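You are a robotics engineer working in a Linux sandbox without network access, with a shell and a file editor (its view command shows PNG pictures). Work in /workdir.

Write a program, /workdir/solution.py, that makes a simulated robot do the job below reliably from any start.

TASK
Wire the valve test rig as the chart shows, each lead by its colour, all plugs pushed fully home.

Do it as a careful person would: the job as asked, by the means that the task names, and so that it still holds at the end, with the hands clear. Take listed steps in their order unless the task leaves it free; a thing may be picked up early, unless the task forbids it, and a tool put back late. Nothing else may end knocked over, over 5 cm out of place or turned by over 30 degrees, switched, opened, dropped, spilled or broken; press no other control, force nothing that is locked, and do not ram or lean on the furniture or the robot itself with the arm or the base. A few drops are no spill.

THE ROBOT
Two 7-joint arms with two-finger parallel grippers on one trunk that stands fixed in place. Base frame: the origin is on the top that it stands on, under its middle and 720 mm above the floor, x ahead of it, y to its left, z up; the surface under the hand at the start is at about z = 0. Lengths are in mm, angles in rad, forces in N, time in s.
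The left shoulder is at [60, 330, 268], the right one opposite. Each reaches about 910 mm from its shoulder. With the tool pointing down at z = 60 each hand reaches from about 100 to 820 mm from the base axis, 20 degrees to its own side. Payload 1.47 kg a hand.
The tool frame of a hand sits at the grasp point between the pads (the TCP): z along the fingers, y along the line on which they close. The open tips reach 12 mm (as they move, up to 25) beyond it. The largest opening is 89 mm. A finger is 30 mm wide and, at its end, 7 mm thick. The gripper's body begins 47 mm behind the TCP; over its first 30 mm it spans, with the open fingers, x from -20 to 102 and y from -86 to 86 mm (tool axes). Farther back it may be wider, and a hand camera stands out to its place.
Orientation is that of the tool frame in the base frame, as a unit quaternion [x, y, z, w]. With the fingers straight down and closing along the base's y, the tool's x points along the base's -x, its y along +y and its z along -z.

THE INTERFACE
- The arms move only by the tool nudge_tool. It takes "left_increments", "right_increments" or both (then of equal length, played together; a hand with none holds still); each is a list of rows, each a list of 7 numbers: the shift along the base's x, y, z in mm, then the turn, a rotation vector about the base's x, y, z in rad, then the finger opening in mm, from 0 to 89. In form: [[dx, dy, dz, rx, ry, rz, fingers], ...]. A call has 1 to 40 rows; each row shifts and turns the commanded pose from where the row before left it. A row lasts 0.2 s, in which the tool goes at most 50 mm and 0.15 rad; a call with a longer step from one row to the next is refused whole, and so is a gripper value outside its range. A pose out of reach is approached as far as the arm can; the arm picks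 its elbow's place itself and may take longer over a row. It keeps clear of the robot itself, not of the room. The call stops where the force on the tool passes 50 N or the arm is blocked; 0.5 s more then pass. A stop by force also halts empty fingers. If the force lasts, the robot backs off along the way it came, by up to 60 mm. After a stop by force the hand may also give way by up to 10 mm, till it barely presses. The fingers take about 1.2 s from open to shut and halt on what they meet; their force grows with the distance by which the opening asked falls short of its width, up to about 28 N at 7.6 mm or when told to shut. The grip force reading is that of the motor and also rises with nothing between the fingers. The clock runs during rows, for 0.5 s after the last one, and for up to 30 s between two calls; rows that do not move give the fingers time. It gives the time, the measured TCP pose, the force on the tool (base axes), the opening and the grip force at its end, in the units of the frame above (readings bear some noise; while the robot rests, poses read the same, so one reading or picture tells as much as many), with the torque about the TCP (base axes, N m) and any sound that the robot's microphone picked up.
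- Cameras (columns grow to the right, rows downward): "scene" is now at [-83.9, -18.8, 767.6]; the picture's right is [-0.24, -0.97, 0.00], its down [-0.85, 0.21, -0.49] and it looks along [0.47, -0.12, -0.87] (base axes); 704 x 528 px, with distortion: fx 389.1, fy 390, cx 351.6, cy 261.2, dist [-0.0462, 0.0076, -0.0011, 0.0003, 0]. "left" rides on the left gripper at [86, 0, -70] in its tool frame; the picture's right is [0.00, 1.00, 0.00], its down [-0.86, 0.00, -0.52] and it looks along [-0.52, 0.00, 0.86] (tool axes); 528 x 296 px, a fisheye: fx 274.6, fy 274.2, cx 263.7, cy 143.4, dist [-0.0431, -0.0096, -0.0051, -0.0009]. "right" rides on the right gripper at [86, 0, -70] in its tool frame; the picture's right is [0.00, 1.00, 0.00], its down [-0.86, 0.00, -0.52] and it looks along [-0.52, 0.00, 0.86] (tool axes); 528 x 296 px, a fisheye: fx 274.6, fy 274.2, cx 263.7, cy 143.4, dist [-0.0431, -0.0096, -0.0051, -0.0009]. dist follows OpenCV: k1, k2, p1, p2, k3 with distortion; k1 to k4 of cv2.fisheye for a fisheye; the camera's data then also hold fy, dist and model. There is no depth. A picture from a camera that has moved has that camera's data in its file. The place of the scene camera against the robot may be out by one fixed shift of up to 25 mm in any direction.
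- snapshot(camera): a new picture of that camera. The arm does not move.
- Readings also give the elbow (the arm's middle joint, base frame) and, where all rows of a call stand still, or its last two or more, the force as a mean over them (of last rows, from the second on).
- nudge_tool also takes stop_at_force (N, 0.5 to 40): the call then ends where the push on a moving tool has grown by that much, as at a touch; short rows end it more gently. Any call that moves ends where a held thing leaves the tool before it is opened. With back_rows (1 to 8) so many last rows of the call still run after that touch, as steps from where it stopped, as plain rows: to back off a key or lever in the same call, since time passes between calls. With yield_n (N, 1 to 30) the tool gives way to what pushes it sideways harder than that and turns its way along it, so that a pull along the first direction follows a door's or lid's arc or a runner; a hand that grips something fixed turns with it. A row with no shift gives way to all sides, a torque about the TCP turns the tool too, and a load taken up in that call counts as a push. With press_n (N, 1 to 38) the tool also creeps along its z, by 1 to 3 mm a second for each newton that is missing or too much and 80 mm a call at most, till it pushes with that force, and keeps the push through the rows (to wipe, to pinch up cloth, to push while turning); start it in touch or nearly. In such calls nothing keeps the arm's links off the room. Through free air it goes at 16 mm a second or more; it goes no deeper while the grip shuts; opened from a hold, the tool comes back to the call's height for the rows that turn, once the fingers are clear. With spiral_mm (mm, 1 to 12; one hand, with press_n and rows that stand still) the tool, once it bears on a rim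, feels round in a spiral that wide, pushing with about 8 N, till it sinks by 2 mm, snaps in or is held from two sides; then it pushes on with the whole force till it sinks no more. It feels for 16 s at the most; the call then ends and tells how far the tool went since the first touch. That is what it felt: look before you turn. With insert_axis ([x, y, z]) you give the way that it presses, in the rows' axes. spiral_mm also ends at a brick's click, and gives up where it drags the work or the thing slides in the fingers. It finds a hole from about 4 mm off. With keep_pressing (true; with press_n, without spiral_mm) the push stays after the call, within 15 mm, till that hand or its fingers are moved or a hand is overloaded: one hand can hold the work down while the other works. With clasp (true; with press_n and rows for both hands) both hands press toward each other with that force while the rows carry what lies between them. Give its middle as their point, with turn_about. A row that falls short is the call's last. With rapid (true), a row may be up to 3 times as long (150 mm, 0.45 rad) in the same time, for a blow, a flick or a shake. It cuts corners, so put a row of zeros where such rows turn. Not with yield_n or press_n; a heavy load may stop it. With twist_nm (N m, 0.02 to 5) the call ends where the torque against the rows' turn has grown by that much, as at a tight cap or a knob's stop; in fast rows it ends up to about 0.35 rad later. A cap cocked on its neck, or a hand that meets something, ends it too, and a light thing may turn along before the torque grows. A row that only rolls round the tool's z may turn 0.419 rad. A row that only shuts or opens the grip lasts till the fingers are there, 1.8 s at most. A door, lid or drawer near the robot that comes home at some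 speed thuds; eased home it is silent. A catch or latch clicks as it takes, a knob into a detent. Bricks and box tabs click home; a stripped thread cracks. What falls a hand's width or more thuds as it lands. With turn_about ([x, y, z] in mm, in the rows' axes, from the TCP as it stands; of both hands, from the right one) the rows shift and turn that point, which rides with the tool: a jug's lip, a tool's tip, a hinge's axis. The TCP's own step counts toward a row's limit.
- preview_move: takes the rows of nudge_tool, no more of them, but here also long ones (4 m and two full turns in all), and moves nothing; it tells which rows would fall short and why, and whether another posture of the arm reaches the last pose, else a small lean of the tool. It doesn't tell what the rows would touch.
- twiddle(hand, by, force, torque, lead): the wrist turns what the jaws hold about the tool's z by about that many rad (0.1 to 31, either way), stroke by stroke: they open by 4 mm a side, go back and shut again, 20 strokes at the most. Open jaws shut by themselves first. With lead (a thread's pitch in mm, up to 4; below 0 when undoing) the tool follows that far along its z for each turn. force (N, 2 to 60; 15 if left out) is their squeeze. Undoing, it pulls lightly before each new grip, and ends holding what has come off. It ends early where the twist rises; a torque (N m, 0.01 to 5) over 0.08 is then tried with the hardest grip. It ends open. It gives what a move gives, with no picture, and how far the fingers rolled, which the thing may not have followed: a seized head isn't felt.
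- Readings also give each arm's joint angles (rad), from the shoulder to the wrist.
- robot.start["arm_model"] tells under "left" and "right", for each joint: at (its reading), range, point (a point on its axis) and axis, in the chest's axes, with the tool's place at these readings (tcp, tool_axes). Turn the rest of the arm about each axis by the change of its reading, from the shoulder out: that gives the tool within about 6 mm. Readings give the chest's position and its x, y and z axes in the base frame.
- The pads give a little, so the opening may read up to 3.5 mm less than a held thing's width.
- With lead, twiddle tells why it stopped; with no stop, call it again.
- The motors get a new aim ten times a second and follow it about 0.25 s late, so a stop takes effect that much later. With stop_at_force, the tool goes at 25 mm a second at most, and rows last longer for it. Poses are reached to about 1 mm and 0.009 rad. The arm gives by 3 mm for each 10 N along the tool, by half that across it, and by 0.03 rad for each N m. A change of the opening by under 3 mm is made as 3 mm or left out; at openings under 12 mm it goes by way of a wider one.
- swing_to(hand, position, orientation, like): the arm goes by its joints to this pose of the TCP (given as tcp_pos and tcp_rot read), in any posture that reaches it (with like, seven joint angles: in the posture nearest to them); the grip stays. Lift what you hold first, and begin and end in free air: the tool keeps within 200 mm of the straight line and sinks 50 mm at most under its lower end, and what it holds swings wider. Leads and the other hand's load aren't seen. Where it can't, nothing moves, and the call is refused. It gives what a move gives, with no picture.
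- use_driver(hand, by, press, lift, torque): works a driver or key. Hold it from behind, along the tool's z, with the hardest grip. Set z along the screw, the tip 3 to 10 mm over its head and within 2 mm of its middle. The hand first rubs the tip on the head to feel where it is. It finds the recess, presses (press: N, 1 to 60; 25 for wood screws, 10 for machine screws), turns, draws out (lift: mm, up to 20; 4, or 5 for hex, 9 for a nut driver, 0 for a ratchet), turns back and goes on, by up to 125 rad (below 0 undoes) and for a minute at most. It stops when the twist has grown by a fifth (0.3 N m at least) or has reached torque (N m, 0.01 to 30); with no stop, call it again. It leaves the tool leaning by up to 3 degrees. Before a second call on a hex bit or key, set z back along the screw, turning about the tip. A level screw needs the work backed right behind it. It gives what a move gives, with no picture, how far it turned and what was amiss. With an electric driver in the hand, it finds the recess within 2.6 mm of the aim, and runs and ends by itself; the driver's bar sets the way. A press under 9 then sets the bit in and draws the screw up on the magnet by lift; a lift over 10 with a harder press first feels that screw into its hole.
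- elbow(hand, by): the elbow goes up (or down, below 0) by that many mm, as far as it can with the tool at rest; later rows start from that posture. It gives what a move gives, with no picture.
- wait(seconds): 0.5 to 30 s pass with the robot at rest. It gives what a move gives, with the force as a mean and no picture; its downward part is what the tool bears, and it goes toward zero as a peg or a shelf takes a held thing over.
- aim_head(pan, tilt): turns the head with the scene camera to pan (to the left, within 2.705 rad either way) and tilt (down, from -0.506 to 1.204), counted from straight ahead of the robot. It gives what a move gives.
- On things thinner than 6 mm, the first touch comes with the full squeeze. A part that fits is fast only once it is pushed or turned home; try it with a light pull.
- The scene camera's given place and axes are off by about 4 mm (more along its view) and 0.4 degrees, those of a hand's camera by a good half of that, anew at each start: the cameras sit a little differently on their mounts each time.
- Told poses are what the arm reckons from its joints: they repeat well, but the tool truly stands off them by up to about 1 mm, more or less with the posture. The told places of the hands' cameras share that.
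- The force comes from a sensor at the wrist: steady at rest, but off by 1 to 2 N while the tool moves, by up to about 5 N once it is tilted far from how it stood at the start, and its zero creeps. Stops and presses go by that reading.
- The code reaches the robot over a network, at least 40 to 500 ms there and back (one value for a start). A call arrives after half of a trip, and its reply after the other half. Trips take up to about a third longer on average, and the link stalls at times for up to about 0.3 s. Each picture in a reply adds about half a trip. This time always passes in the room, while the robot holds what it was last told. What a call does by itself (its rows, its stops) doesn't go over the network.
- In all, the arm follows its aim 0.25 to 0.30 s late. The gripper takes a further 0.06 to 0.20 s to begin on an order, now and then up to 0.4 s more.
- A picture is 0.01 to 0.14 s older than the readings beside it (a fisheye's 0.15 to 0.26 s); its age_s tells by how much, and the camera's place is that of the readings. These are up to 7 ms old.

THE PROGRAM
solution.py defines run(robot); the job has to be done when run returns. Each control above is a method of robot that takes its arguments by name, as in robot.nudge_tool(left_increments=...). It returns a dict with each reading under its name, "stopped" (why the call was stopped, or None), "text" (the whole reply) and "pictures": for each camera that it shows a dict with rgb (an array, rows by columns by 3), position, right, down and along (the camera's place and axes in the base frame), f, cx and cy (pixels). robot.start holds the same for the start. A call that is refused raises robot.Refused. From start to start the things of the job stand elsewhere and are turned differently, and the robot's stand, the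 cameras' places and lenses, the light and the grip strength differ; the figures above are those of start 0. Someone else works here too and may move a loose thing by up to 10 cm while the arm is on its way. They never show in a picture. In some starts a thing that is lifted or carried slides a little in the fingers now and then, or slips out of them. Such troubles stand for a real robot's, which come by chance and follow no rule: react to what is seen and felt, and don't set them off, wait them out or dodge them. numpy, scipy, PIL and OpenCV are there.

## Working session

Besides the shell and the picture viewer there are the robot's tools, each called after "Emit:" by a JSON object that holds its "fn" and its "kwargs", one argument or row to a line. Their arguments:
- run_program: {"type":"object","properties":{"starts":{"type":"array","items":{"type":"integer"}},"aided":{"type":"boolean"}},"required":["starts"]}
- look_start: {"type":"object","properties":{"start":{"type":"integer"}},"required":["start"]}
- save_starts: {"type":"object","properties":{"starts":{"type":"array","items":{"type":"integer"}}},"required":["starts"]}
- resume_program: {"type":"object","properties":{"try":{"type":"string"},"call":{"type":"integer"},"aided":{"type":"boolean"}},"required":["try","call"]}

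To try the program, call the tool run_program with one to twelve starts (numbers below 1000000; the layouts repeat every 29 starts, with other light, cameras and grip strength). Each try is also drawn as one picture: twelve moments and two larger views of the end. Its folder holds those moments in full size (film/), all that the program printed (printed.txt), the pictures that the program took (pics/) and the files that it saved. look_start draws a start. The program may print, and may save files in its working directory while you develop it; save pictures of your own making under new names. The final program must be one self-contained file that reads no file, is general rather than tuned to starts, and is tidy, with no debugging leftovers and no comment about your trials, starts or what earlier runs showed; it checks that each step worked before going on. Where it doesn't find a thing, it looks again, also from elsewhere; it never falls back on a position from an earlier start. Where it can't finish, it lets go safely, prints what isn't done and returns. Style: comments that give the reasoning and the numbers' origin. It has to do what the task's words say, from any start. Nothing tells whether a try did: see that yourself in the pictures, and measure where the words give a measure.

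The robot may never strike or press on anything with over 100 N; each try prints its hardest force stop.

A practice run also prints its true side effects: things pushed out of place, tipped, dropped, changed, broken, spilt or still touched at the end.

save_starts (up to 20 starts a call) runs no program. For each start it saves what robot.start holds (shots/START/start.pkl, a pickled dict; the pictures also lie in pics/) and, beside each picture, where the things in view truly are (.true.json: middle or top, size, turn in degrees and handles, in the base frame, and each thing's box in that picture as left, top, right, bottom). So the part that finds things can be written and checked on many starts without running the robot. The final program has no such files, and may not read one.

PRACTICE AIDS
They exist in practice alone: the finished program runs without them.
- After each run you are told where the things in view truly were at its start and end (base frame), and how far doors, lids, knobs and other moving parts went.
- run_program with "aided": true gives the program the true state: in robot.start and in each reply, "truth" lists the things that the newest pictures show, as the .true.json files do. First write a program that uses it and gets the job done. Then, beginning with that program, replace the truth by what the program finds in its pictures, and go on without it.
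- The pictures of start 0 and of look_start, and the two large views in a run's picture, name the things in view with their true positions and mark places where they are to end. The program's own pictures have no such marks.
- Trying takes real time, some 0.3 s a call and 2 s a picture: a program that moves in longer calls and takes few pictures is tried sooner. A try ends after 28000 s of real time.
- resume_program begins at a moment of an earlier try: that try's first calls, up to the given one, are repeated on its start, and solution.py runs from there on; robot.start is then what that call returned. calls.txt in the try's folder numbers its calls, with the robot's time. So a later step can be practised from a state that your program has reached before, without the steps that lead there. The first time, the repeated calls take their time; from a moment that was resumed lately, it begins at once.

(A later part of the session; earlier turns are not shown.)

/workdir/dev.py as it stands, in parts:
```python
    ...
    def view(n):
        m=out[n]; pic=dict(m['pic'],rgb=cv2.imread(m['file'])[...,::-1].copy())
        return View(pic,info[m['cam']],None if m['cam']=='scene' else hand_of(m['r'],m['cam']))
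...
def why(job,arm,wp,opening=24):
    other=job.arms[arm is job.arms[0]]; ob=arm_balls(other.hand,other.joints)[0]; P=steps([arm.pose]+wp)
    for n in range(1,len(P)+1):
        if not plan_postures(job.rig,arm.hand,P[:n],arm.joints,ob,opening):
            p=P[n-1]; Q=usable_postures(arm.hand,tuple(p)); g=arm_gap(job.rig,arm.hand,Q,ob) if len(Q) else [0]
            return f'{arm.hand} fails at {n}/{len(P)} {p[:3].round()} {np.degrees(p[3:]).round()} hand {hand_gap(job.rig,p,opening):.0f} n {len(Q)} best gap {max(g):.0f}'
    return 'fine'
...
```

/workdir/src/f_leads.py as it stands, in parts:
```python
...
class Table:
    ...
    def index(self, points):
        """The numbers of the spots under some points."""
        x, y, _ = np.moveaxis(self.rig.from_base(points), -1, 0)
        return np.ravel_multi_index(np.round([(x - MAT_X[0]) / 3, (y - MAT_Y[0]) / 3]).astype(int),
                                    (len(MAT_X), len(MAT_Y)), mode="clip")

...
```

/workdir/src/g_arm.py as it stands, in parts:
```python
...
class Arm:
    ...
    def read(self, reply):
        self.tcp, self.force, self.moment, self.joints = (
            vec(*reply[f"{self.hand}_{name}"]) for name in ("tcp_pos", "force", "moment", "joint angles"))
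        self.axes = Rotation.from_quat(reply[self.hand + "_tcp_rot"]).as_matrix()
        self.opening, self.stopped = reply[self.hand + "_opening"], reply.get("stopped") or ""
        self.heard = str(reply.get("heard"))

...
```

```bash
cd /workdir; cat src/b_cam.py src/f_leads.py
```

```text
# ------------------------------------------------------------------------------- pictures

def sample(image, pixels):
    """Bilinear values of an image at an array of (column, row) pairs."""
    flat = pixels.reshape(-1, 2).astype(np.float32)
    grid = np.resize(flat, (len(flat) // 1024 + 1, 1024, 2))      # remap limits both sides
    values = cv2.remap(image, grid, None, cv2.INTER_LINEAR, borderMode=cv2.BORDER_REPLICATE)
    return values.reshape((-1,) + image.shape[2:])[:len(flat)].reshape(
        pixels.shape[:-1] + image.shape[2:])


def ramp(value, none, full):
    return np.clip((value - none) / (full - none), 0, 1)


def grid(*ranges):
    """All combinations of the ranges' values, one to a row."""
    return np.stack(np.meshgrid(*ranges, indexing="ij"), -1).reshape(-1, len(ranges)).astype(float)


def climb(score, start, steps, rounds=4):
    """Local maximum of a vectorised score, by ever finer grids of five values to an axis."""
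    best, offsets = np.array(start, float), grid(*[np.arange(-2, 3)] * len(steps)) * steps
    for _ in range(rounds):
        values = score(best + offsets)
        best, offsets = best + offsets[values.argmax()], offsets / 2
    return best, values.max()


class View:
    """A picture with its camera. mount is a shift that corrects the camera's told place, in
    its own axes; hand is (TCP, tool axes, opening) if it rides on a gripper."""

    def __init__(self, picture, mount=(0, 0, 0), hand=None):
        self.picture, self.hand = picture, hand
        self.axes = np.array([picture["right"], picture["down"], picture["along"]], float).T
        self.position = picture["position"] + self.axes @ mount

    def project(self, points):
        x, y, z = np.moveaxis((points - self.position) @ self.axes, -1, 0)
        lens, k = self.picture, self.picture["dist"]
        r = np.maximum(np.hypot(x, y), 1e-9)
        angle = np.minimum(np.arctan2(r, z), 1.25)
        if lens["model"] == "fisheye":
            t = angle * angle
            scale = angle * (1 + t * (k[0] + t * (k[1] + t * (k[2] + t * k[3])))) / r
        else:
            t = np.tan(angle) ** 2
            scale = np.sqrt(t) * (1 + t * (k[0] + t * k[1])) / r
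        return np.stack([lens["cx"] + lens["f"] * x * scale,
                         lens["cy"] + lens["fy"] * y * scale], -1)

    def pixel_size(self, points):
        return np.linalg.norm(points - self.position, axis=-1) / self.picture["f"]

    @cached_property
    def clear(self):
        """1 where the picture shows the room: inside its edge and not behind the own fingers."""
        rows, columns = np.shape(self.picture["rgb"])[:2]
        mask = np.zeros((rows, columns), np.uint8)
        mask[1:-1, 1:-1] = 1
        if self.hand is not None:
            # The fisheye's image circle ends at 0.96 of its focal length.
            v, u = np.mgrid[:rows, :columns]
            mask[np.hypot(u - self.picture["cx"], v - self.picture["cy"])
                 > 0.94 * self.picture["f"]] = 0
            tcp, axes, opening = self.hand
            tip = finger_tip(opening)
            for side in (1, -1):
                # Fingertip, finger and knuckle: reach outward, and ends behind the tip.
                for wide, near, far in ((8.5, -0.5, 20), (14.5, 13, 50), (33, 48, 62), (52, 60, 85)):
                    corners = grid((-15.5, 0, 15.5), (-0.3, wide), (tip - near, tip - far))
                    corners = (corners + Y * opening / 2) * (1, side, 1)
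                    outline = np.round(self.project(tcp + corners @ axes.T)).astype(np.int32)
                    cv2.fillConvexPoly(mask, cv2.convexHull(outline), 0)
        return mask.astype(np.float32)

    @cached_property
    def paint(self):
        """How much each pixel has of each lead's colour, and of the bare mat. Colours are log
        ratios to the green mat, which cancels light and cast: red/green is +1.5 on red, -0.6 on
        teal and +0.33 on anything grey, blue/green is -1.3 on yellow. Each ramp passes one half
        where the lead covers half a pixel."""
        rgb = cv2.GaussianBlur(np.asarray(self.picture["rgb"], np.float32), (0, 0), 0.7) + 4
        r, g, b = np.moveaxis(rgb, -1, 0)
        green = (g > 1.18 * r) & (g > 1.08 * b) & (g > 30)
        if green.sum() < 200:
            green = g > 0
        u, v = (np.log(c / g) - np.median(np.log(c / g)[green]) for c in (r, b))
        mat = ramp(np.hypot(u, v), 0.16, 0.08)
        # The mat's brightness nearby tells a black lead from a shadow.
        light = ((cv2.GaussianBlur(g * mat, (0, 0), 9) + 0.01 * np.median(g[green]))
                 / (cv2.GaussianBlur(mat, (0, 0), 9) + 0.01))
        bright, grey = g / light, np.minimum(ramp(u, 0.62, 0.42), ramp(v, -0.15, -0.03))
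        maps = {"red": np.minimum(ramp(u, 0.42, 0.86), ramp(v, -0.6, -0.3)),
                "teal": np.minimum(ramp(u, -0.1, -0.38), ramp(v, -0.08, 0.04)),
                "yellow": ramp(bright * (1 - np.exp(v)), 0.2, 0.75) * ramp(u, 0.1, 0.3),
                "black": np.minimum.reduce([ramp(bright, 0.88, 0.52), ramp(u, 0.0, 0.13), grey]),
                "metal": np.minimum.reduce([ramp(bright, 0.6, 0.85), ramp(u, 0.05, 0.17), grey]),
                "mat": mat}
        if self.hand is not None:       # from close by, a black plug has a stripe of highlight
            stripe = np.minimum(ndimage.grey_closing(maps["black"], (1, 17)), ramp(u, 0.05, 0.17))
            maps["black"] = np.maximum(maps["black"], stripe * grey)
        # A cable seen from afar is too thin to reach its full colour; a black one is known by
        # being dark and away from the others.
        cyan = (b - r) / light
        cables = {"red cable": np.minimum(ramp(u, 0.42, 0.62), ramp(v, -0.3, -0.15)),
                  "teal cable": ramp(cyan - np.median(cyan[green]), 0.06, 0.16) * ramp(u, 0, -0.1),
                  "yellow cable": ramp(v, -0.2, -0.45) * ramp(u, 0.1, 0.25)}
        coloured = ndimage.maximum_filter(np.maximum.reduce(list(cables.values())), 5)
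        maps.update(cables, **{"black cable": ramp(bright, 0.88, 0.7) * ramp(coloured, 0.8, 0.4)})
        return {name: (shade * self.clear).astype(np.float32) for name, shade in maps.items()}

    def shade(self, colour, points):
        return sample(self.paint[colour], self.project(points))

    def shows(self, points):
        return sample(self.clear, self.project(points)) > 0.5


def finger_tip(opening):
    """How far the fingertips stand beyond the TCP: they swing on links 55 mm long."""
    return np.sqrt(55.0 ** 2 - (opening / 2 - 9.0) ** 2) - 30.0


def calibrate_mount(views):
    """The correction of a hand camera's place that fits the outline of its own open fingers.
    The brightest of several pictures gives the dark fingers a light ground all round."""
    tcp, axes, opening = views[-1].hand
    picture, half = views[-1].picture, opening / 2
    bright = np.max([np.asarray(view.picture["rgb"], np.float32)[..., 1] for view in views], 0)
    # Straight edges of a finger in the tool frame: from, to, outward, number of points.
    edges = (((15, half + 2, 10.8), (15, half + 5.5, 10.8), Z, 6),
             ((15, half + 7.15, 10), (15, half + 7.15, -1), Y, 10),
             ((15, half + 8.1, -8), (15, half + 8.1, -21), Y, 10),
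             ((11, half, 11.47), (-11, half, 11.47), Z, 14),
             ((-14.95, half, 6), (-14.95, half, -15), -X, 14))
    points, outward, along = np.moveaxis(np.array(
        [np.array([point, out, unit(np.subtract(b, a))]) * (1, side, 1) @ axes.T
         for side in (1, -1) for a, b, out, count in edges for point in np.linspace(a, b, count)]),
        1, 0)
    points = points + tcp
    told = View(picture)
    pixels = told.project(points)
    normal = unit(told.project(points + 0.1 * along) - pixels)[:, ::-1] * (1, -1)
    normal *= np.sign((normal * (told.project(points + 0.1 * outward) - pixels)).sum(1))[:, None]

    # Coarse: the shift in the picture and along the view with dark inside and light outside.
    shifts, logs, best = grid(np.arange(-20, 21), np.arange(-20, 21)), np.log(bright + 15), -np.inf
    for depth in np.arange(-9, 9.1, 1.5):
        at = View(picture, depth * Z).project(points) + shifts[:, None]
        inside = sample(logs, at - 2 * normal)
        fit = (np.minimum(sample(logs, at + 2 * normal) - inside, 0.7) - inside).mean(1)
        if fit.max() > best:
            best, pixels = fit.max(), at[fit.argmax()]
            mount = np.r_[-0.4 * shifts[fit.argmax()], depth]     # 0.4 mm to a pixel

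    # Fine: each edge to a fraction of a pixel, weighed against the told place's accuracy.
    across = np.arange(-4, 4.01, 0.25)
    for _ in range(3):
        profile = sample(bright, pixels[:, None] + across[:, None] * normal[:, None])
        dark, light = profile[:, :5].mean(1), profile[:, -5:].mean(1)
        share = np.clip((profile - dark[:, None]) / np.maximum(light - dark, 1)[:, None], -0.1, 1.1)
        edge = pixels + (4.125 - 0.25 * share.sum(1))[:, None] * normal

        def misfit(guess):
            off = ((View(picture, guess).project(points) - edge) * normal).sum(1)
            return np.r_[off * (light - dark > 25) / 0.5, guess / 3]

        mount = optimize.least_squares(misfit, mount, loss="soft_l1").x
        pixels = View(picture, mount).project(points)
    return mount


# ------------------------------------------------------------------------------ the leads

# The mat in the rig's frame, as a grid of spots 3 mm apart.
MAT_X, MAT_Y = np.arange(-435, 150, 3), np.arange(-588, 589, 3)
CABLE_SPAN = 305.0          # the tails lie this far apart with the cable still in waves


class End:
    """One end of a row of the chart: a socket, and the plug that belongs in it."""

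    def __init__(self, name, at_port):
        self.name, self.at_port = name, at_port
        self.place, self.colour = SOCKETS[name]
        self.mate = None            # the other end of the lead
        self.plug = None            # where the plug was last seen
        self.loose = False          # the latest survey showed it on the table
        self.seated = False
        self.doubtful = False       # it was seated, but does not look so
        self.usual_fit = None       # how well it showed in its socket at first
        self.awkward = False        # it could not be gripped where it lies
        self.tried = []             # the grips with which it was tackled

    @property
    def box(self):
        """The room that the seated plug takes, in the rig's frame."""
        return vec(0, self.place, SOCKET_HEIGHT) + [[-BODY - CONE, -8, -8], [0, 8, 8]]


def seat_fit(rig, views, end):
    """How well some views show an end's plug in its socket, and how far it stands out."""
    out = np.arange(-4, 12.1, 0.5)
    centres = rig.socket(end.name) - np.outer(BODY / 2 + out, rig.inward)
    fits = np.mean([plug_fit(view, end.colour, centres, np.tile(rig.inward, (len(out), 1)),
                             np.clip(1.3 * view.pixel_size(centres[0]), 1.0, 2.3)) for view in views], 0)
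    return fits.max(), out[fits.argmax()]


class Table:
    """What several views show on the mat: the loose plugs and the cables' courses."""

    def __init__(self, rig, views):
        self.rig, self.views = rig, views
        self.spots = rig.to_base(grid(MAT_X, MAT_Y, [CABLE_RADIUS]))
        self.covers, self.traces = {}, {}

    def index(self, points):
        """The numbers of the spots under some points."""
        x, y, _ = np.moveaxis(self.rig.from_base(points), -1, 0)
        return np.ravel_multi_index(np.round([(x - MAT_X[0]) / 3, (y - MAT_Y[0]) / 3]).astype(int),
                                    (len(MAT_X), len(MAT_Y)), mode="clip")

    def plugs(self, colour):
        """The loose plugs of a colour, the surest first. A near view counts for more."""
        found = [(plug.fit - view.pixel_size(plug.centre) / 15, plug) for view in self.views
                 for plug in find_plugs(view, colour, self.spots)
                 if self.rig.in_sight(view, plug.centre[None])[0]]
        kept = []
        for _, plug in sorted(found, key=lambda entry: -entry[0]):
            if all(np.linalg.norm(plug.centre - other.centre) > (24 if plug.axis @ other.axis > 0.7
                                                                 else 15) for other in kept):
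                kept.append(plug)
        return kept

    def cover(self, colour):
        """How surely a lead of this colour lies on each spot."""
        if colour not in self.covers:
            cover = self.covers[colour] = np.zeros(len(self.spots))
            for view in self.views:
                shade = view.shade(colour + " cable", self.spots)
                hits = np.flatnonzero(shade > np.maximum(cover, 0.1))
                hits = hits[self.rig.in_sight(view, self.spots[hits])]
                cover[hits] = shade[hits]
        return self.covers[colour]

    def tolls(self, plug):
        """For each spot the cheapest way from a plug's tail, as its toll and the spot before.
        A step is nearly free along the plug's colour, and costs its length in mm elsewhere."""
        key = plug.colour, self.index(plug.tail)
        if key not in self.traces:
            toll = 0.03 + ramp(self.cover(plug.colour), 0.6, 0.1)
            index = np.arange(len(toll)).reshape(len(MAT_X), -1)
            a, b = (np.concatenate([part.ravel() for part in parts]) for parts in (
                (index[1:], index[:, 1:], index[1:, 1:], index[1:, :-1]),
                (index[:-1], index[:, :-1], index[:-1, :-1], index[:-1, 1:])))
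            length = np.linalg.norm(self.spots[a] - self.spots[b], axis=1)
            graph = sparse.csr_matrix((length * (toll[a] + toll[b]) / 2, (a, b)), (len(toll),) * 2)
            self.traces[key] = csgraph.dijkstra(graph, False, key[1], return_predecessors=True)
        return self.traces[key]

    def course(self, plug, goal):
        """The cable's likeliest course from a plug's tail to a point."""
        before, course = self.tolls(plug)[1], [self.index(goal)]
        while before[course[-1]] >= 0:
            course.append(before[course[-1]])
        return ndimage.gaussian_filter1d(self.spots[course[::-1]], 2, axis=0, mode="nearest")

    def room(self, plug, course):
        """For each spot the distance to anything but this plug and its cable."""
        def distance(marked):
            return 3 * ndimage.distance_transform_edt(~marked.reshape(len(MAT_X), -1)).ravel()

        own = np.zeros(len(self.spots), bool)
        own[self.index(course)] = True
        apart = np.minimum(distance(own), segment_distance(
            self.spots, plug.tail, plug.centre + 20 * plug.axis) - 6)
        return distance(np.any([(self.cover(colour) > 0.5) & (apart > (12 if colour == plug.colour else 6))
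                                for colour in RADIUS], 0))


def match_plugs(table, ends):
    """Tells the loose plugs of one colour to its open ends: by the cables that join them, by
    where each end was last seen, and at first by nearness to the sockets."""
    wanted = [end for end in ends if not end.seated]
    plugs = table.plugs(ends[0].colour)[:len(wanted) + 1]

    def doubt(choice):
        total, chosen = 0.0, {end: end.plug for end in ends}
        for end, plug in zip(wanted, choice):
            chosen[end] = plug
            if plug is None:
                total += 2.0
                continue
            total += np.linalg.norm(plug.centre - table.rig.socket(end.name)) / 600 - plug.fit
            if end.plug is not None:
                total += min(np.linalg.norm(plug.centre - end.plug.centre) / 200, 1.0)
        for a, b in ((chosen[end], chosen[end.mate]) for end in ends if end.at_port):
            if a is not None and b is not None:
                total += min(table.tolls(a)[0][table.index(b.tail)] / 100, 1.2)
                total += 4.0 * (np.linalg.norm(a.tail - b.tail) > CABLE_SPAN + 45)
        return total

    choices = dict.fromkeys(permutations(plugs + [None] * len(wanted), len(wanted)))
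    for end, plug in zip(wanted, min(choices, key=doubt)):
        end.loose = plug is not None
        if end.loose:
            end.awkward &= end.plug is not None and np.linalg.norm(plug.centre - end.plug.centre) < 12
            end.plug = plug
```

```bash
cd /workdir; ls; ls runs 2>/dev/null | tail -20; cat blk.sh mk.sh; cat dev.py
```

```text
blk.sh
cam.py
dev.py
f1.txt
f2.txt
fake.py
ins.py
kin.py
layouts.pkl
leads29.pkl
m1.py
mk.sh
mont.py
old
pics
prof.py
rigs12.pkl
runs
shots
solution.py
src
src_v1
src_v2
start0
t10.py
t11.py
t12.py
t13.py
t14.py
t14b.py
t15.py
t16.py
t17.py
t18.py
t19.py
t2.py
t20.py
t21.py
t22.py
t23.py
t24.py
t3.py
t30.py
t31.py
t32.py
t33.py
t34.py
t4.py
t40.py
t41.py
t42.py
t5.py
t6.py
t7.py
t8.py
t9.py
t_ba.py
t_cal.py
v
zoom.py
018_start16
018_start4
018_start9
019_start0
020_start1
020_start16
020_start22
020_start9
021_start16
022_start16
023_start16
024_start16
025_start11
025_start13
025_start16
025_start18
025_start19
025_start22
025_start4
025_start9
#!/bin/bash
# blk.sh RUN N [pattern] : the log block of one action
awk "/^DO $2 /{f=1} /^SURVEY/{f=0} f" runs/$1/log.txt | grep -E "${3:-.}" | sed -E 's/ Q [-0-9.,]+//; s/ t[0-9]+ / /; s/\[ +/[/g; s/  +/ /g; s/stopped in row [0-9]+ \((left|right) hand\)/STOP/' | cut -c1-${W:-170}
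#!/bin/bash
cd /workdir; if [ "$1" = final ]; then cat src/[a-w]_*.py > solution.py; else cat src/[a-w]_*.py src/z_debug.py > solution.py; fi
python3 -c "import ast;ast.parse(open('solution.py').read())" && wc -l solution.py
import pickle,glob,json,sys,time
for f in sorted(glob.glob('/workdir/src/[a-w]_*.py')): exec(compile(open(f).read(),f,'exec'))
np.set_printoptions(precision=2,suppress=True,linewidth=190)
def hand_of(r,h): return np.array(r[h+'_tcp_pos']),Rotation.from_quat(r[h+'_tcp_rot']).as_matrix(),r[h+'_opening']
def load12(s):
    D=pickle.load(open(f'/workdir/runs/012_start{s}/views.pkl','rb')); st=pickle.load(open(f'/workdir/shots/{s}/start.pkl','rb'))
    M={'scene':np.zeros(3)}
    for h in HANDS:
        M[h]=calibrate_mount([View(st['pictures'][h],hand=hand_of(st,h))]+[View(v['pic'],hand=hand_of(v['r'],h)) for v in D if v['cam']==h and v['tag']=='park'])
    V={(v['tag'],v['cam']):View(v['pic'],M[v['cam']],None if v['cam']=='scene' else hand_of(v['r'],v['cam'])) for v in D}
    T={(t['name'].split()[0],tuple(t['centre'])) for v in D for t in v['truth'] if 'plug' in t['name']}
    return V,M,T
def painted(v):
    p=v.paint
    im=p['red'][...,None]*vec(255,0,0)+p['teal'][...,None]*vec(0,200,255)+p['yellow'][...,None]*vec(255,255,0)+p['black'][...,None]*vec(255,255,255)+p['mat'][...,None]*vec(0,60,0)+(1-v.clear)[...,None]*vec(70,0,70)
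    return np.clip(im,0,255).astype('u1')
def save(name,im): cv2.imwrite('/workdir/v/'+name,np.ascontiguousarray(im[...,::-1]))
def load_run(d):
    M=pickle.load(open(d+'/meta.pkl','rb')); fs=[f for f in sorted(glob.glob(d+'/pics/*.png'),key=lambda f:int(f.split('/')[-1].split('_')[0])) if '/000_' not in f]
    info=M['info']; out={}
    for m,f in zip(M['meta'],fs):
        assert f.endswith(m['cam']+'.png'),(f,m['cam'])
        m['file']=f; out[m['n']]=m
    def view(n):
        m=out[n]; pic=dict(m['pic'],rgb=cv2.imread(m['file'])[...,::-1].copy())
        return View(pic,info[m['cam']],None if m['cam']=='scene' else hand_of(m['r'],m['cam']))
    return Rig(*info['rig']),out,view
def bright(im,g=.7): im=np.array(im,float); return (255*np.clip(im/np.percentile(im,99.7),0,1)**g).astype('u1')
def tile(ims,cols):
    ims=list(ims)
    while len(ims)%cols: ims.append(np.zeros_like(ims[0]))
    return np.vstack([np.hstack(ims[i:i+cols]) for i in range(0,len(ims),cols)])
def label(im,t): im=np.ascontiguousarray(im); cv2.putText(im,str(t),(3,13),0,.45,(255,255,0),1,cv2.LINE_AA); return im
def log_states(d):
    """(n, who, hand, pose, joints, other joints, line) of each motion"""
    import re
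    out=[]; last={}
    for l in open(d+'/log.txt'):
        m=re.match(r'(\d+) t\d+ (\S+) ([lr]) .*-> \[([^\]]*)\] \[([^\]]*)\].* q4 (\S+) q7 (\S+)',l)
        if not m or 'aim_h' in l: continue
        h=HANDS[m[3]=='r']; p=np.array(m[4].split(),float); e=np.radians(np.array(m[5].split(),float)); pose=np.r_[p,e[0],-e[2],e[1]]
        Q=postures(h,p,tool_axes(*pose[3:]),0.01); Q=Q[abs(Q[:,4])<2.2]
        if not len(Q): continue
        c=abs(Q[:,6]-float(m[7]))+abs(Q[:,3]-float(m[6]))+(0.02*abs(Q-last[h]).sum(1) if h in last else 0.02*abs(Q[:,[0,2,4]]).sum(1)); last[h]=Q[c.argmin()]
        out.append((int(m[1]),m[2],h,pose,last[h],last.get(HANDS[h=='left']),l))
    return out
class Stub:
    class Refused(Exception): pass
def restore(d,n):
    """the job of a run just after its survey at call n"""
    M=pickle.load(open(d+'/meta.pkl','rb')); st=M['states'][n]; rig,P,view=load_run(d)
    rb=Stub(); rb.start=pickle.load(open('/workdir/shots/0/start.pkl','rb')); job=Job(rb); job.rig,job.scene_mount=Rig(*st['rig']),st['scene']
    for e,x in zip(job.ends,st['ends']):
        vars(e).update({k:v for k,v in x.items() if k in vars(e)}); e.plug=x['plug'] and Plug(*x['plug'])
    job.rig.boxes=np.array([*FIXTURES,*(e.box for e in job.ends if e.seated)])
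    for a,k in zip(job.arms,(2,3)):
        a.read({**rb.start,**P[n+k]['r']}); a.mount=st[a.hand]; a.grip=OPEN; a.aim_error=st['aim'][k-2]
    job.table=Table(job.rig,[view(n+k) for k in (1,2,3)])
    for c in RADIUS: match_plugs(job.table,[e for e in job.ends if e.colour==c])
    return job
def end_of(job,name): return [e for e in job.ends if e.name==name][0]
def why(job,arm,wp,opening=24):
    other=job.arms[arm is job.arms[0]]; ob=arm_balls(other.hand,other.joints)[0]; P=steps([arm.pose]+wp)
    for n in range(1,len(P)+1):
        if not plan_postures(job.rig,arm.hand,P[:n],arm.joints,ob,opening):
            p=P[n-1]; Q=usable_postures(arm.hand,tuple(p)); g=arm_gap(job.rig,arm.hand,Q,ob) if len(Q) else [0]
            return f'{arm.hand} fails at {n}/{len(P)} {p[:3].round()} {np.degrees(p[3:]).round()} hand {hand_gap(job.rig,p,opening):.0f} n {len(Q)} best gap {max(g):.0f}'
    return 'fine'
def top_view(rig,v,x0=-330,x1=20,y0=-560,y1=560,s=2):
    P=rig.to_base(grid(np.arange(x1,x0,-s),np.arange(y1,y0,-s),[3])); im=sample(np.asarray(v.picture['rgb']),v.project(P)); return im.reshape(len(np.arange(x1,x0,-s)),-1,3)
def story(d,upto=10**6,pick=None,cols=2,name='a.png'):
    rig,M,view=load_run(d); L=[l for l in open(d+'/log.txt') if l.startswith(('SURVEY','DO'))]; ims=[]
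    for l,nx in zip(L,L[1:]+['']):
        if l.startswith('SURVEY') and int(l.split()[1])<=upto:
            n=int(l.split()[1]); ims.append(label(bright(top_view(rig,view(n+1))),f"{n} "+(nx.split(' socket')[0].split(' ',2)[2] if nx.startswith('DO') else '')))
    save(name,tile(ims if pick is None else [ims[k] for k in pick],cols))
```

```bash
cd /workdir; ls runs/025_start4; head -30 runs/025_start4/calls.txt | cut -c1-250; grep -c . runs/025_start4/calls.txt; grep -n -i refus runs/025_start4/calls.txt | head; for s in 4 9 11 13 16 18 19 22; do echo == $s; grep -B1 REFUSED runs/025_start$s/log.txt | grep -v '^--' | sed -E 's/ F \[[^]]*\] M \[[^]]*\]//; s/  +/ /g' | cut -c1-220 | head -14; done
```

```text
calls.txt
film
film.png
log.txt
meta.pkl
pics
printed.txt
solution.py
1 1.7 s swing_to
2 2.9 s swing_to
3 4.0 s swing_to
4 5.5 s swing_to
5 7.0 s swing_to
6 8.1 s aim_head
7 9.0 s nudge_tool
8 9.1 s snapshot
9 10.1 s nudge_tool
10 10.2 s snapshot
11 11.9 s swing_to
12 13.5 s swing_to
13 14.6 s swing_to
14 15.7 s swing_to
15 16.6 s swing_to
16 17.5 s nudge_tool
17 17.6 s snapshot
18 18.6 s swing_to
19 19.7 s swing_to
20 20.8 s swing_to
21 22.3 s swing_to
22 24.0 s swing_to
23 25.9 s nudge_tool
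24 27.6 s swing_to
25 29.2 s swing_to
26 30.3 s swing_to
27 31.4 s swing_to
28 32.3 s swing_to
29 33.2 s nudge_tool
30 33.2 s snapshot
1065
== 4
458 t563 approach<take r swing -> [ 424.9 -158. 356.3] [-84.3 51.5 9.7] op 24.8 g 0.1 gap 76 q4 2.33 q7 0.96 Q -0.48,-0.69,0.50,2.33,-2.26,-0.66,0.96 
458 approach<take swing_to REFUSED it found no way there; nothing moved
471 t584 approach<take r swing -> [ 425.4 -159.9 355.7] [-85. 51.2 9.8] op 24.8 g 0.1 gap 74 q4 2.33 q7 0.97 Q -0.49,-0.69,0.51,2.33,-2.27,-0.66,0.97 
471 approach<take swing_to REFUSED it found no way there; nothing moved
514 t648 approach<take l swing -> [444.1 203.9 359.5] [ 78.7 -52.8 0.3] op 23.7 g 0.0 gap 77 q4 2.32 q7 0.87 Q -0.52,-0.66,0.45,2.32,-2.32,-0.62,0.87 
514 approach<take swing_to REFUSED it found no way there; nothing moved
527 t668 approach<take l swing -> [443. 202.4 358.8] [ 78.6 -52.9 0.7] op 23.7 g 0.0 gap 78 q4 2.33 q7 0.85 Q -0.51,-0.66,0.45,2.33,-2.31,-0.62,0.85 
527 approach<take swing_to REFUSED it found no way there; nothing moved
716 t908 approach<take r swing -> [ 198.3 -240.1 250.3] [-111.6 0.1 -10.1] op 23.7 g 0.1 gap 48 q4 2.44 q7 1.88 Q -0.59,-0.74,0.77,2.44,-2.81,-1.36,1.88 
716 approach<take swing_to REFUSED it found no way there; nothing moved
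730 t930 approach<take r swing -> [ 424. -133. 313.8] [-80.2 52.3 4.3] op 23.7 g 0.1 gap 64 q4 2.43 q7 0.91 Q -0.50,-0.73,0.64,2.43,-2.15,-0.54,0.91 
730 approach<take swing_to REFUSED it found no way there; nothing moved
829 t1063 approach<take r swing -> [ 395.5 -102.3 305.9] [-84.5 49.5 13.1] op 23.7 g 0.1 gap 80 q4 2.46 q7 0.98 Q -0.39,-0.73,0.61,2.46,-2.15,-0.57,0.98 
829 approach<take swing_to REFUSED it found no way there; nothing moved
== 9
104 t128 travel<connect l swing -> [297. 214.7 102.4] [-70. 0. -10.2] op 14.0 g 28.0 gap 122 q4 2.98 q7 1.75 Q -0.13,-0.72,0.61,2.98,0.76,0.81,1.75 
104 travel<connect swing_to REFUSED it found no way there; nothing moved
137 t168 travel<connect l swing -> [297.4 212.5 102.2] [-72.4 -0.1 -10.2] op 14.0 g 27.7 gap 114 q4 2.97 q7 1.69 Q -0.17,-0.72,0.66,2.97,0.79,0.83,1.69 
137 travel<connect swing_to REFUSED it found no way there; nothing moved
298 t365 travel<tow l swing -> [239. 198. 51.3] [86.6 0.1 -5.8] op 3.6 g 28.0 gap 153 q4 3.04 q7 -1.26 Q 0.12,-0.56,0.77,3.04,0.50,0.67,-1.26 
298 travel<tow swing_to REFUSED it found no way there; nothing moved
331 t410 travel<tow l swing -> [239. 197.7 51.4] [86.5 0.1 -5.6] op 3.6 g 28.2 gap 153 q4 3.04 q7 -1.26 Q 0.13,-0.56,0.76,3.04,0.51,0.67,-1.26 
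331 travel<tow swing_to REFUSED it found no way there; nothing moved
567 take<connect snap right
567 travel<take swing_to REFUSED it found no way there; nothing moved
582 take<connect snap right
582 travel<take swing_to REFUSED it found no way there; nothing moved
597 t738 approach<take r swing -> [ 189.5 -143.3 249.8] [73. -0.2 -6. ] op 16.7 g 0.1 gap 67 q4 2.43 q7 -1.24 Q -0.42,-0.78,0.76,2.43,-2.52,-1.33,-1.24 
597 approach<take swing_to REFUSED it found no way there; nothing moved
== 11
517 t704 travel<tow l swing -> [190.9 214.9 51.1] [-127.2 -0. -5.7] op 3.7 g 27.4 gap 96 q4 2.83 q7 -2.49 Q -0.76,-0.29,1.08,2.83,-2.49,-0.59,-2.49 
517 travel<tow swing_to REFUSED it found no way there; nothing moved
558 t767 approach<take r swing -> [ 446.3 -180.1 321.8] [-67.7 53. -11.9] op 23.7 g 0.1 gap 44 q4 2.44 q7 0.68 Q -0.64,-0.76,0.64,2.44,-2.12,-0.55,0.68 
558 approach<take swing_to REFUSED it found no way there; nothing moved
571 t788 approach<take r swing -> [ 445.9 -177.1 322.1] [-67.1 53.4 -11.9] op 23.7 g 0.1 gap 47 q4 2.44 q7 0.67 Q -0.62,-0.76,0.63,2.44,-2.12,-0.54,0.67 
571 approach<take swing_to REFUSED it found no way there; nothing moved
795 t1100 park<let_go l swing -> [218.7 281.2 103.1] [-112.5 0.1 -5.7] op 17.7 g 0.1 gap 80 q4 2.79 q7 -2.53 Q -0.87,-0.44,0.76,2.79,-2.60,-0.81,-2.53 
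795 park<let_go swing_to REFUSED it found no way there; nothing moved
== 13
== 16
384 take<connect snap right
384 travel<take swing_to REFUSED it found no way there; nothing moved
399 take<connect snap right
399 travel<take swing_to REFUSED it found no way there; nothing moved
412 t598 approach<take r swing -> [379.2 -6.1 444.2] [ 41.7 -16.9 -71.6] op 16.8 g 0.0 gap 152 q4 2.35 q7 -1.32 Q 0.15,-0.66,0.33,2.35,-1.99,-0.30,-1.32 
412 approach<take swing_to REFUSED it found no way there; nothing moved
545 t787 travel<tow r swing -> [ 181.9 -390.4 54.1] [104.3 0. -32. ] op 3.2 g 27.8 gap 140 q4 2.98 q7 0.08 Q -1.36,-0.44,0.60,2.98,0.53,1.14,0.08 
545 travel<tow swing_to REFUSED it found no way there; nothing moved
657 take<connect snap left
657 travel<take swing_to REFUSED it found no way there; nothing moved
672 take<connect snap left
672 travel<take swing_to REFUSED it found no way there; nothing moved
909 t1317 approach<take r swing -> [379. -1.9 441.4] [ 41.8 -13.4 -71.6] op 16.8 g 0.1 gap 156 q4 2.34 q7 -1.26 Q 0.19,-0.64,0.30,2.34,-2.00,-0.28,-1.26 
909 approach<take swing_to REFUSED it found no way there; nothing moved
== 18
== 19
146 t231 park<let_go l swing -> [ 238.4 -233.5 102.9] [-93.6 0. -5.8] op 17.6 g 0.2 gap 19 q4 1.80 q7 2.70 Q 1.31,0.48,-0.06,1.80,0.09,0.78,2.70 
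146 park<let_go swing_to REFUSED it found no way there; nothing moved
== 22
78 t98 travel<tow l swing -> [360.9 51.9 54.1] [-38.5 0. -32.1] op 3.6 g 27.6 gap 115 q4 2.78 q7 2.40 Q -0.17,0.36,1.16,2.78,0.89,-0.57,2.40 
78 travel<tow swing_to REFUSED it found no way there; nothing moved
116 t158 let_go<work l nudge [ 0. 0. 25.] -> [308.5 78.2 55. ] [-36.9 0. -31.9] op 24.0 g 0.1 gap 62 q4 2.77 q7 1.68 Q -0.45,-0.55,1.64,2.77,2.19,0.26,1.68 
116 park<let_go swing_to REFUSED it found no way there; nothing moved
```

```bash
cd /workdir; cat fake.py; nproc; free -g
```

```text
# kinematic stand-in with elastic ropes, for checking the planning logic
import os; os.environ['OMP_NUM_THREADS']=os.environ['OPENBLAS_NUM_THREADS']='1'
exec(open('dev.py').read())
LAY=pickle.load(open('layouts.pkl','rb'))
TRUE=pickle.load(open('leads29.pkl','rb'))
STIFF=float(os.environ.get('STIFF',500))
class Rope:
    """nodes 10 mm apart from plug front to plug front; 4 rigid links at each end"""
    def __init__(s,P):
        s.P=P[:,:2].copy(); d=np.diff(s.P,axis=0); s.L=np.linalg.norm(d,axis=1); s.k0=np.diff(np.unwrap(np.arctan2(d[:,1],d[:,0]))); s.n=len(P)
        s.kb=np.full(s.n-2,STIFF); s.kb[:4]=s.kb[-4:]=1e6; s.mu=np.ones(s.n); s.mu[:3]=s.mu[-3:]=5; s.fix={}
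    def solve(s,fix,air=0):
        """fix: link -> (first node place, angle)"""
        fix={**s.fix,**fix}; P0=s.P.copy(); d=np.diff(P0,axis=0); x=np.r_[P0[0],np.unwrap(np.arctan2(d[:,1],d[:,0]))]; n=s.n; T=np.tril(np.ones((n,n-1)),-1); D=np.diff(np.eye(n+1)[2:],axis=0)
        mu=s.mu.copy()
        for k in fix: mu[abs(np.arange(n)-k)*10<(60 if k in s.fix else air)]*=0.05
        for it in range(14):
            a=x[2:]; P=x[:2]+T@(s.L[:,None]*np.c_[np.cos(a),np.sin(a)])
            Jx=np.c_[np.ones(n),np.zeros(n),T*(-s.L*np.sin(a))]; Jy=np.c_[np.zeros(n),np.ones(n),T*(s.L*np.cos(a))]
            r=P-P0; w=mu/np.maximum(np.linalg.norm(r,axis=1),0.3 if it else 5)
            H=D.T@(s.kb[:,None]*10*D)+Jx.T@(w[:,None]*Jx)+Jy.T@(w[:,None]*Jy); g=D.T@(s.kb*10*(np.diff(a)-s.k0))+Jx.T@(w*r[:,0])+Jy.T@(w*r[:,1])
            for k,(p,ang) in fix.items():
                H+=100*(np.outer(Jx[k],Jx[k])+np.outer(Jy[k],Jy[k])); g+=100*(Jx[k]*(P[k,0]-p[0])+Jy[k]*(P[k,1]-p[1])); H[k+2,k+2]+=1e6; g[k+2]+=1e6*wrap(a[k]-ang)
            st=np.linalg.solve(H+1e-3*np.eye(n+1),g); x=x-st*min(1,0.3/max(abs(st[2:]).max(),1e-9))
        a=x[2:]; s.P=x[:2]+T@(s.L[:,None]*np.c_[np.cos(a),np.sin(a)])
    def plug(s,port,colour):
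        P=s.P[::-1] if port else s.P; ax=np.r_[unit(P[0]-P[3]),0]; return Plug(colour,np.r_[P[0],RADIUS[colour]]-14*ax,ax)
    def dense(s): return np.c_[np.linspace(s.P[:-1],s.P[1:],5).reshape(-1,2),np.full(5*(s.n-1),3)]
class Fake:
    class Refused(Exception): pass
    def __init__(s,start): s.start=start; s.r=dict(start); s.held=None; s.calls=0
    def pose(s,h):
        y,r,t=Rotation.from_matrix(Rotation.from_quat(s.r[h+'_tcp_rot']).as_matrix()*(-1,1,-1)).as_euler('ZXY'); return np.r_[s.r[h+'_tcp_pos'],y,-t,r]
    def set(s,h,p,R,q):
        old=s.pose(h); s.r.update({h+'_tcp_pos':p,h+'_tcp_rot':Rotation.from_matrix(R).as_quat(),h+'_joint angles':q}); new=s.pose(h); new[3]=old[3]+wrap(new[3]-old[3]); s.calls+=1
        if s.held and s.held[0]==h:
            _,rope,k,off,ang=s.held
            for t in np.linspace(0,1,int(max(np.linalg.norm((new-old)[:2])/15,abs(new-old)[3]/.15))+2)[1:]:
                p=old+t*(new-old); f=fingertips(p); rope.solve({k:((f+turn(Z,p[3])@off)[:2],p[3]+ang)},air=1.2*f[2]+30*(f[2]>5))
        return dict(s.r)
    def swing_to(s,hand,position,orientation,like): return s.set(hand,vec(*position),Rotation.from_quat(orientation).as_matrix(),vec(*like))
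    def nudge_tool(s,**kw):
        h='left' if 'left_increments' in kw else 'right'; rows=np.array(kw[h+'_increments']); d=rows.sum(0); g=rows[-1,6]; job=s.job
        p=vec(*s.r[h+'_tcp_pos'])+d[:3]; R=Rotation.from_rotvec(d[3:6]).as_matrix()@Rotation.from_quat(s.r[h+'_tcp_rot']).as_matrix(); p[2]-=min((p+R@CORNER)[2],0); q=vec(*s.r[h+'_joint angles'])
        if abs(d[:6]).max()>0:
            Q=postures(h,p,R,0.02); c=np.abs(Q-q).sum(1)
            if len(Q) and c.min()<2.5: q=Q[c.argmin()]
            else: job.story.append('!unreachable')
        s.set(h,p,R,q)
        if g>0:
            s.r[h+'_opening']=g
            if s.held and s.held[0]==h:
                rope=s.held[1]; s.held=None; e=job.cur
                if job.act=='connect' and s.r[h+'_tcp_pos'][2]>45: k=rope.n-2 if e.at_port else 0; a=job.rig.socket(e.name)[:2]; rope.fix[k]=(a-(rope.L[-1],0),0) if e.at_port else (a,np.pi)
                rope.solve({})
        elif not s.held:
            e=job.cur; rope=job.ropes[e]; P=s.pose(h); f=fingertips(P); k=np.linalg.norm(rope.P[:-1]-(f+(10 if P[4]<.3 else 0)*heading(P[3]))[:2],axis=1).argmin(); d=rope.P[k+1]-rope.P[k]
            a=np.arctan2(d[1],d[0])-P[3]; s.held=(h,rope,k,np.r_[rope.P[k]-f[:2],0]@turn(Z,P[3]),np.pi*np.round(a/np.pi)); s.r[h+'_opening']=2*RADIUS[e.colour] if job.act=='connect' else 3
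        return dict(s.r)
def make(seed):
    rnd=np.random.RandomState(seed); x,y,_=LAY[seed%29]; rig=Rig(x,y)
    rb=Fake(pickle.load(open(f'shots/{seed%29}/start.pkl','rb'))); job=Job(rb); job.rig=rig; rb.job=job
    rows={'HEAT A':(-55,235),'LIGHT':(-125,240),'DRIVE A':(-225,220),'TRIGGER':(-70,-240),'DRIVE B':(-145,-250),'HEAT B':(-205,-215)}
    job.ropes={}
    for e in job.ends:
        if e.at_port: continue
        while True:
            c=vec(*rows[e.name])+rnd.uniform(-1,1,2)*(40,55); a=np.sign(c[1])*np.pi/2+rnd.uniform(-.28,.28); true=seed<58 and e.name in TRUE[seed%29]
            if true: p0,p1=TRUE[seed%29][e.name]; c=(p0+p1)/2; a=np.arctan2(*(p1-p0)[::-1])
            s=np.linspace(-156,156,35); u=vec(np.cos(a),np.sin(a)); w=vec(-u[1],u[0])
            p=c+s[:,None]*u+(rnd.choice([-1,1])*16*np.sin(s/156*2*np.pi)*np.cos(s/156*np.pi/2))[:,None]*w
            p=np.vstack([p[0]-np.arange(4,0,-1)[:,None]*9.5*u,p,p[-1]+np.arange(1,5)[:,None]*9.5*u]); P=rig.to_base(np.c_[p,0*p[:,0]+3])
            if true or rig.gap(P).min()>14 and min(np.linalg.norm((P-shoulder(h))[:,:2],axis=1).min() for h in HANDS)>85 and abs(p[:,1]).max()<540: break
        job.ropes[e]=job.ropes[e.mate]=Rope(P)
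    return job
plug_of=lambda job,e:job.ropes[e].plug(e.at_port,e.colour)
Arm.look=lambda a:a.robot.job
def _push(job,arm,seat,pin): arm.go(seat); return pin,True
Job.push=_push; Job.inspect=lambda j:None
Plug.find_again=lambda p,job,reach:plug_of(job,job.cur)
def _fa(st,job,reach):
    P=job.ropes[job.cur].dense(); k=np.linalg.norm(P-st.centre,axis=1).argmin(); return Stretch(st.colour,st.centre,st.axis)
Stretch.find_again=_fa
def _hem(piece,job):
    e=job.cur; L=(np.concatenate([r.dense() for o,r in job.ropes.items() if r is not job.ropes[e]])-piece.centre)@turn(Z,piece.yaw)
    return ((L[:,0]>-21)&(L[:,0]<6)&(abs(L[:,1])<20)).any() or ((L[:,0]>0)&(L[:,0]<14+PIN[e.colour])&(abs(L[:,1])<4)).any()
Plug.hemmed_in=_hem
def _survey(job,more=()):
    job.table=T=Table(job.rig,[])
    for c in RADIUS:
        m=np.zeros(len(T.spots))
        for e,r in job.ropes.items():
            if e.colour==c:
                for d in grid((-2,2),(-2,2),[0]): m[T.index(r.dense()+d)]=1
                if not e.seated:
                    p=plug_of(job,e); m[T.index(p.centre+grid(np.arange(-14,15,2),np.arange(-7,8,2),[0])@turn(Z,p.yaw).T)]=1
        T.covers[c]=m
    for e in job.ends:
        if not e.seated:
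            p=plug_of(job,e); e.awkward&=e.plug is not None and np.linalg.norm(p.centre-e.plug.centre)<12; e.plug,e.loose=p,True
    job.film.append(draw(job))
Job.survey=_survey
_next=Job.next_move
def nxt(job):
    t=time.time(); m=_next(job); job.tmax=max(job.tmax,time.time()-t)
    if m:
        job.cur=e=m[1]; p=job.rig.from_base(e.plug.centre); job.act=m[0].__name__; tag=m[2].hand[0].upper()+':'+''.join(w[0] for w in e.name.split())
        if job.act=='connect': job.story.append(tag+'%+.0f'%np.degrees(m[4])*int(m[4]!=0)+'LOOP'*int(abs(m[3][3])>3.8))
        else: job.story.append('t'+tag+'(%.0f,%.0f,%.0f|b%.0f t%.1f s%.1f d%.0f)'%(*p[:2],np.degrees(e.plug.yaw),np.linalg.norm(m[4].centre-e.plug.tail),m[3][4],wrap(2*(m[3][3]-m[4].yaw))/2,np.linalg.norm((m[5]-m[3])[:2])))
        label(job.film[-1],job.story[-1])
    return m
Job.next_move=nxt
def draw(job):
    im=np.full((200,400,3),90,'u1'); f=lambda P:np.round(np.c_[200-job.rig.from_base(P)[:,1]/3,40-job.rig.from_base(P)[:,0]/3]).astype(np.int32)
    for b in FIXTURES[:8]: cv2.rectangle(im,*map(tuple,f(job.rig.to_base(b)).tolist()),(150,150,150))
    for c,r in ((shoulder('left'),20),(shoulder('right'),20),(0*X,17)): cv2.circle(im,tuple(f(c[None])[0].tolist()),r,(200,200,200))
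    for e,r in job.ropes.items():
        col=dict(red=(255,0,0),teal=(0,200,255),yellow=(255,255,0),black=(0,0,0))[e.colour]; cv2.polylines(im,[f(np.c_[r.P,0*r.P[:,0]])],False,col,1,cv2.LINE_AA); p=plug_of(job,e); cv2.polylines(im,[f(np.array([p.tail,p.centre+14*p.axis]))],False,col,4)
    return im
def begin(seed):
    job=make(seed); job.story=[]; job.film=[]; job.tmax=0
    for arm in sorted(job.arms,key=lambda arm:arm.side*(job.rig.origin-arm.tcp)[1]): job.settle_in(arm)
    for arm in job.arms: arm.set_grip(OPEN)
    return job
if __name__=='__main__':
    import builtins
    for seed in map(int,sys.argv[1:]):
        t=time.time(); job=begin(seed); rate_postures.cache_clear()
        print=lambda s:job.story.append('!'+s.split(': ')[1][:12])
        try: job.work()
        except Setback as s: job.story.append('STOP '+str(s))
        left=[(e.name,*np.round(job.rig.from_base(plug_of(job,e).centre)[:2]),round(np.degrees(plug_of(job,e).yaw))) for e in job.to_do()]
        builtins.print(seed,job.rig.origin[:2].astype(int),'OK' if not left else 'FAIL',len(job.story),'c%d %.0fs/%.0fs'%(job.robot.calls,time.time()-t,job.tmax),*(job.story if left else [s for s in job.story if s[0] in 't!' or set(s)&set('+-O')])[:40],*['%s(%.0f,%.0f,%d)'%l for l in left][:4],flush=True)
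        save(f'fake{seed}.png',tile(job.film[:20],4))
2
               total        used        free      shared  buff/cache   available
Mem:               3           0           3           0           0           3
Swap:              0           0           0
```

```bash
cd /workdir; python3 - <<'E'
import re
s=open('dev.py').read()
s=s.replace("a.aim_error=st['aim'][k-2]","a.aim_error=st['aim'][k-2]; a.home=st['home'][k-2]")
s=s.replace("P[n+k]['r']","P[n+2*k-1]['r']").replace("[view(n+k) for k in (1,2,3)]","[view(n+k) for k in (1,3,5)]")
s=s[:s.index('def why(')]+s[s.index('def top_view'):]
open('dev.py','w').write(s)
E
for s in 4 9 11 16 19 22; do echo == $s; grep -E "^(DO|PRINT|SURVEY)|REFUSED" runs/025_start$s/log.txt | grep -v SURVEY | sed -E 's/socket \[[^]]*\] aim \[[^]]*\]//; s/\[ +/[/g; s/  +/ /g; s/it found no way.*//' | cut -c1-150 | grep -B1 -E "REFUSED" | grep -v '^--'; done
```

```text
== 4
DO 454 connect right VALVE B HEAT [-219.3 -275.4 27.1 -114.3 10. 0. ]
458 approach<take swing_to REFUSED 
DO 467 connect right VALVE B HEAT [-219.2 -275.4 27.1 -115. 10. 0. ]
471 approach<take swing_to REFUSED 
DO 509 connect left VALVE A DRIVE [-206.9 278.8 27.1 110.7 10. 0. ]
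514 approach<take swing_to REFUSED 
DO 523 connect left VALVE A DRIVE [-206.9 278.6 27.1 110. 10. 0. ]
527 approach<take swing_to REFUSED 
DO 711 connect right VALVE B HEAT [-225.6 -252.3 27.1 -111.4 10. 0. ]
716 approach<take swing_to REFUSED 
DO 726 connect right VALVE B HEAT [-225.8 -252.3 27.1 -110. 10. 0. ]
730 approach<take swing_to REFUSED 
DO 825 connect right VALVE B HEAT [-248.3 -244.8 27.1 -109.3 10. 0. ]
829 approach<take swing_to REFUSED 
DO 838 connect right VALVE B HEAT [-248.3 -244.8 27.1 -110. 10. 0. ]
842 approach<take swing_to REFUSED 
DO 881 connect right VALVE B HEAT [-255.5 -220.8 27.1 -110. 10. 0. ]
885 approach<take swing_to REFUSED 
DO 894 connect right VALVE B HEAT [-255.7 -220.5 27.1 -111.4 10. 0. ]
898 approach<take swing_to REFUSED 
DO 907 tow right VALVE B HEAT [-243.2 -186.3 26.3 70.8 5.7 0. ] [-267.2 -178.3 26.3 70.8 5.7 0. ]
911 approach<take swing_to REFUSED 
DO 919 tow right VALVE B HEAT [-244.6 -186.2 26.3 66.4 5.7 0. ] [-268.6 -178.2 26.3 66.4 5.7 0. ]
922 approach<take swing_to REFUSED 
DO 962 connect right VALVE B HEAT [-278.4 -212.3 27.1 -115.7 10. 0. ]
967 approach<take swing_to REFUSED 
DO 976 connect right VALVE B HEAT [-278.9 -212.7 27.1 -115. 10. 0. ]
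980 approach<take swing_to REFUSED 
DO 989 tow right VALVE B HEAT [-264.7 -180.1 26.3 62. 5.7 0. ] [-272.7 -156.1 26.3 62. 5.7 0. ]
995 approach<take swing_to REFUSED 
DO 1005 tow right VALVE B HEAT [-265.1 -180. 26.3 60. 5.7 0. ] [-273.1 -156. 26.3 60. 5.7 0. ]
1010 approach<take swing_to REFUSED 
DO 1054 connect right VALVE B HEAT [-288.2 -185. 27.1 -115. 10. 0. ]
1061 travel<take swing_to REFUSED 
== 9
DO 85 connect left HEAT A [-78.6 102.4 27.1 -67.8 10. 0. ]
104 travel<connect swing_to REFUSED 
DO 120 connect left HEAT A [-78.5 101.3 27.1 -71.4 10. 0. ]
137 travel<connect swing_to REFUSED 
DO 281 tow left LIGHT [-122.2 89.5 26.3 83.3 5.7 0. ] [-146.2 81.5 26.3 83.3 5.7 0. ]
298 travel<tow swing_to REFUSED 
DO 314 tow left LIGHT [-122.2 89.5 26.3 83.3 5.7 0. ] [-146.2 81.5 26.3 83.3 5.7 0. ]
331 travel<tow swing_to REFUSED 
DO 560 connect right VALVE B HEAT [-195.2 -287.4 27.1 -105.7 10. 0. ]
567 travel<take swing_to REFUSED 
DO 576 connect right VALVE B HEAT [-195.5 -287.8 27.1 -105.7 10. 0. ]
582 travel<take swing_to REFUSED 
DO 591 tow right VALVE B HEAT [-184.7 -255.3 26.3 72.7 5.7 0. ] [-208.7 -247.3 26.3 72.7 5.7 0. ]
597 approach<take swing_to REFUSED 
DO 706 connect right VALVE B DRIVE [-128. -346.8 27.8 -80. 14. 0. ]
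713 travel<take swing_to REFUSED 
DO 722 connect right VALVE B DRIVE [-128. -347.2 27.8 -80. 14. 0. ]
728 travel<take swing_to REFUSED 
DO 737 tow right VALVE B DRIVE [-131.1 -308.5 26.3 -84.3 5.7 0. ] [-155.2 -316.5 26.3 -84.3 5.7 0. ]
744 travel<take swing_to REFUSED 
DO 870 connect left HEAT A [-83.3 98.3 27.1 -104.3 10. 0. ]
891 travel<connect swing_to REFUSED 
DO 909 connect left HEAT A [-78.2 93. 27.1 -102.9 10. 0. ]
928 travel<connect swing_to REFUSED 
DO 945 connect left HEAT A [-68.1 80.3 27.1 -93.6 10. 0. ]
965 travel<connect swing_to REFUSED 
DO 982 tow right TRIGGER [-72.2 -119.8 26.3 54. 5.7 0. ] [-111.1 -272.4 26.3 75.2 5.7 0. ]
1002 travel<tow swing_to REFUSED 
DO 1021 tow right TRIGGER [-74. -122.9 26.3 55.4 5.7 0. ] [-113. -275.4 26.3 74.7 5.7 0. ]
1041 travel<tow swing_to REFUSED 
== 11
DO 498 tow left VALVE A HEAT [-196. 221.9 26.3 237.1 5.7 0. ] [-267.9 181.8 26.3 237.1 5.7 0. ]
517 travel<tow swing_to REFUSED 
DO 554 connect right VALVE B HEAT [-205.4 -279.2 27.1 -104.3 10. 0. ]
558 approach<take swing_to REFUSED 
DO 567 connect right VALVE B HEAT [-205.5 -278.3 27.1 -103.6 10. 0. ]
571 approach<take swing_to REFUSED 
DO 772 tow left VALVE A HEAT [-181.7 261.2 26.3 247.5 5.7 0. ] [-205.7 269.2 26.3 247.5 5.7 0. ]
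795 park<let_go swing_to REFUSED 
== 16
DO 378 connect right DRIVE A [-248.9 -25.9 27.1 -99.3 10. 0. ]
384 travel<take swing_to REFUSED 
DO 393 connect right DRIVE A [-249.7 -30. 27.1 -95.7 10. 0. ]
399 travel<take swing_to REFUSED 
DO 408 tow right DRIVE A [-245.3 5.5 26.3 81.5 5.7 0. ] [-221.4 -2.5 26.3 81.5 5.7 0. ]
412 approach<take swing_to REFUSED 
DO 530 tow right VALVE B HEAT [-203.4 -240. 29.1 104.4 32.1 0. ] [-181.6 -263.8 29.1 64.3 32.1 0. ]
545 travel<tow swing_to REFUSED 
DO 651 connect left VALVE A DRIVE [-207.5 308.6 27.1 82.1 10. 0. ]
657 travel<take swing_to REFUSED 
DO 666 connect left VALVE A DRIVE [-207.3 310.5 27.1 82.8 10. 0. ]
672 travel<take swing_to REFUSED 
DO 905 tow right DRIVE A [-245.6 5.6 26.3 78.6 5.7 0. ] [-269.6 -2.4 26.3 78.6 5.7 0. ]
909 approach<take swing_to REFUSED 
DO 950 connect right DRIVE A [-227.4 -34.9 27.1 -101.4 10. 0. ]
957 travel<take swing_to REFUSED 
== 19
DO 124 tow left TRIGGER [-80.5 -20.5 26.3 266.4 5.7 0. ] [-136.6 -44.2 26.3 266.4 5.7 0. ]
146 park<let_go swing_to REFUSED 
== 22
DO 62 tow left HEAT A [-35.4 76.9 29.1 -38.6 32.1 0. ] [-91.2 101.1 29.1 -46.5 32.1 0. ]
78 travel<tow swing_to REFUSED 
DO 94 tow left HEAT A [-42.4 92.4 29.1 -52.7 32.1 0. ] [-115.1 115.6 29.1 -36.5 32.1 0. ]
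116 park<let_go swing_to REFUSED 
```

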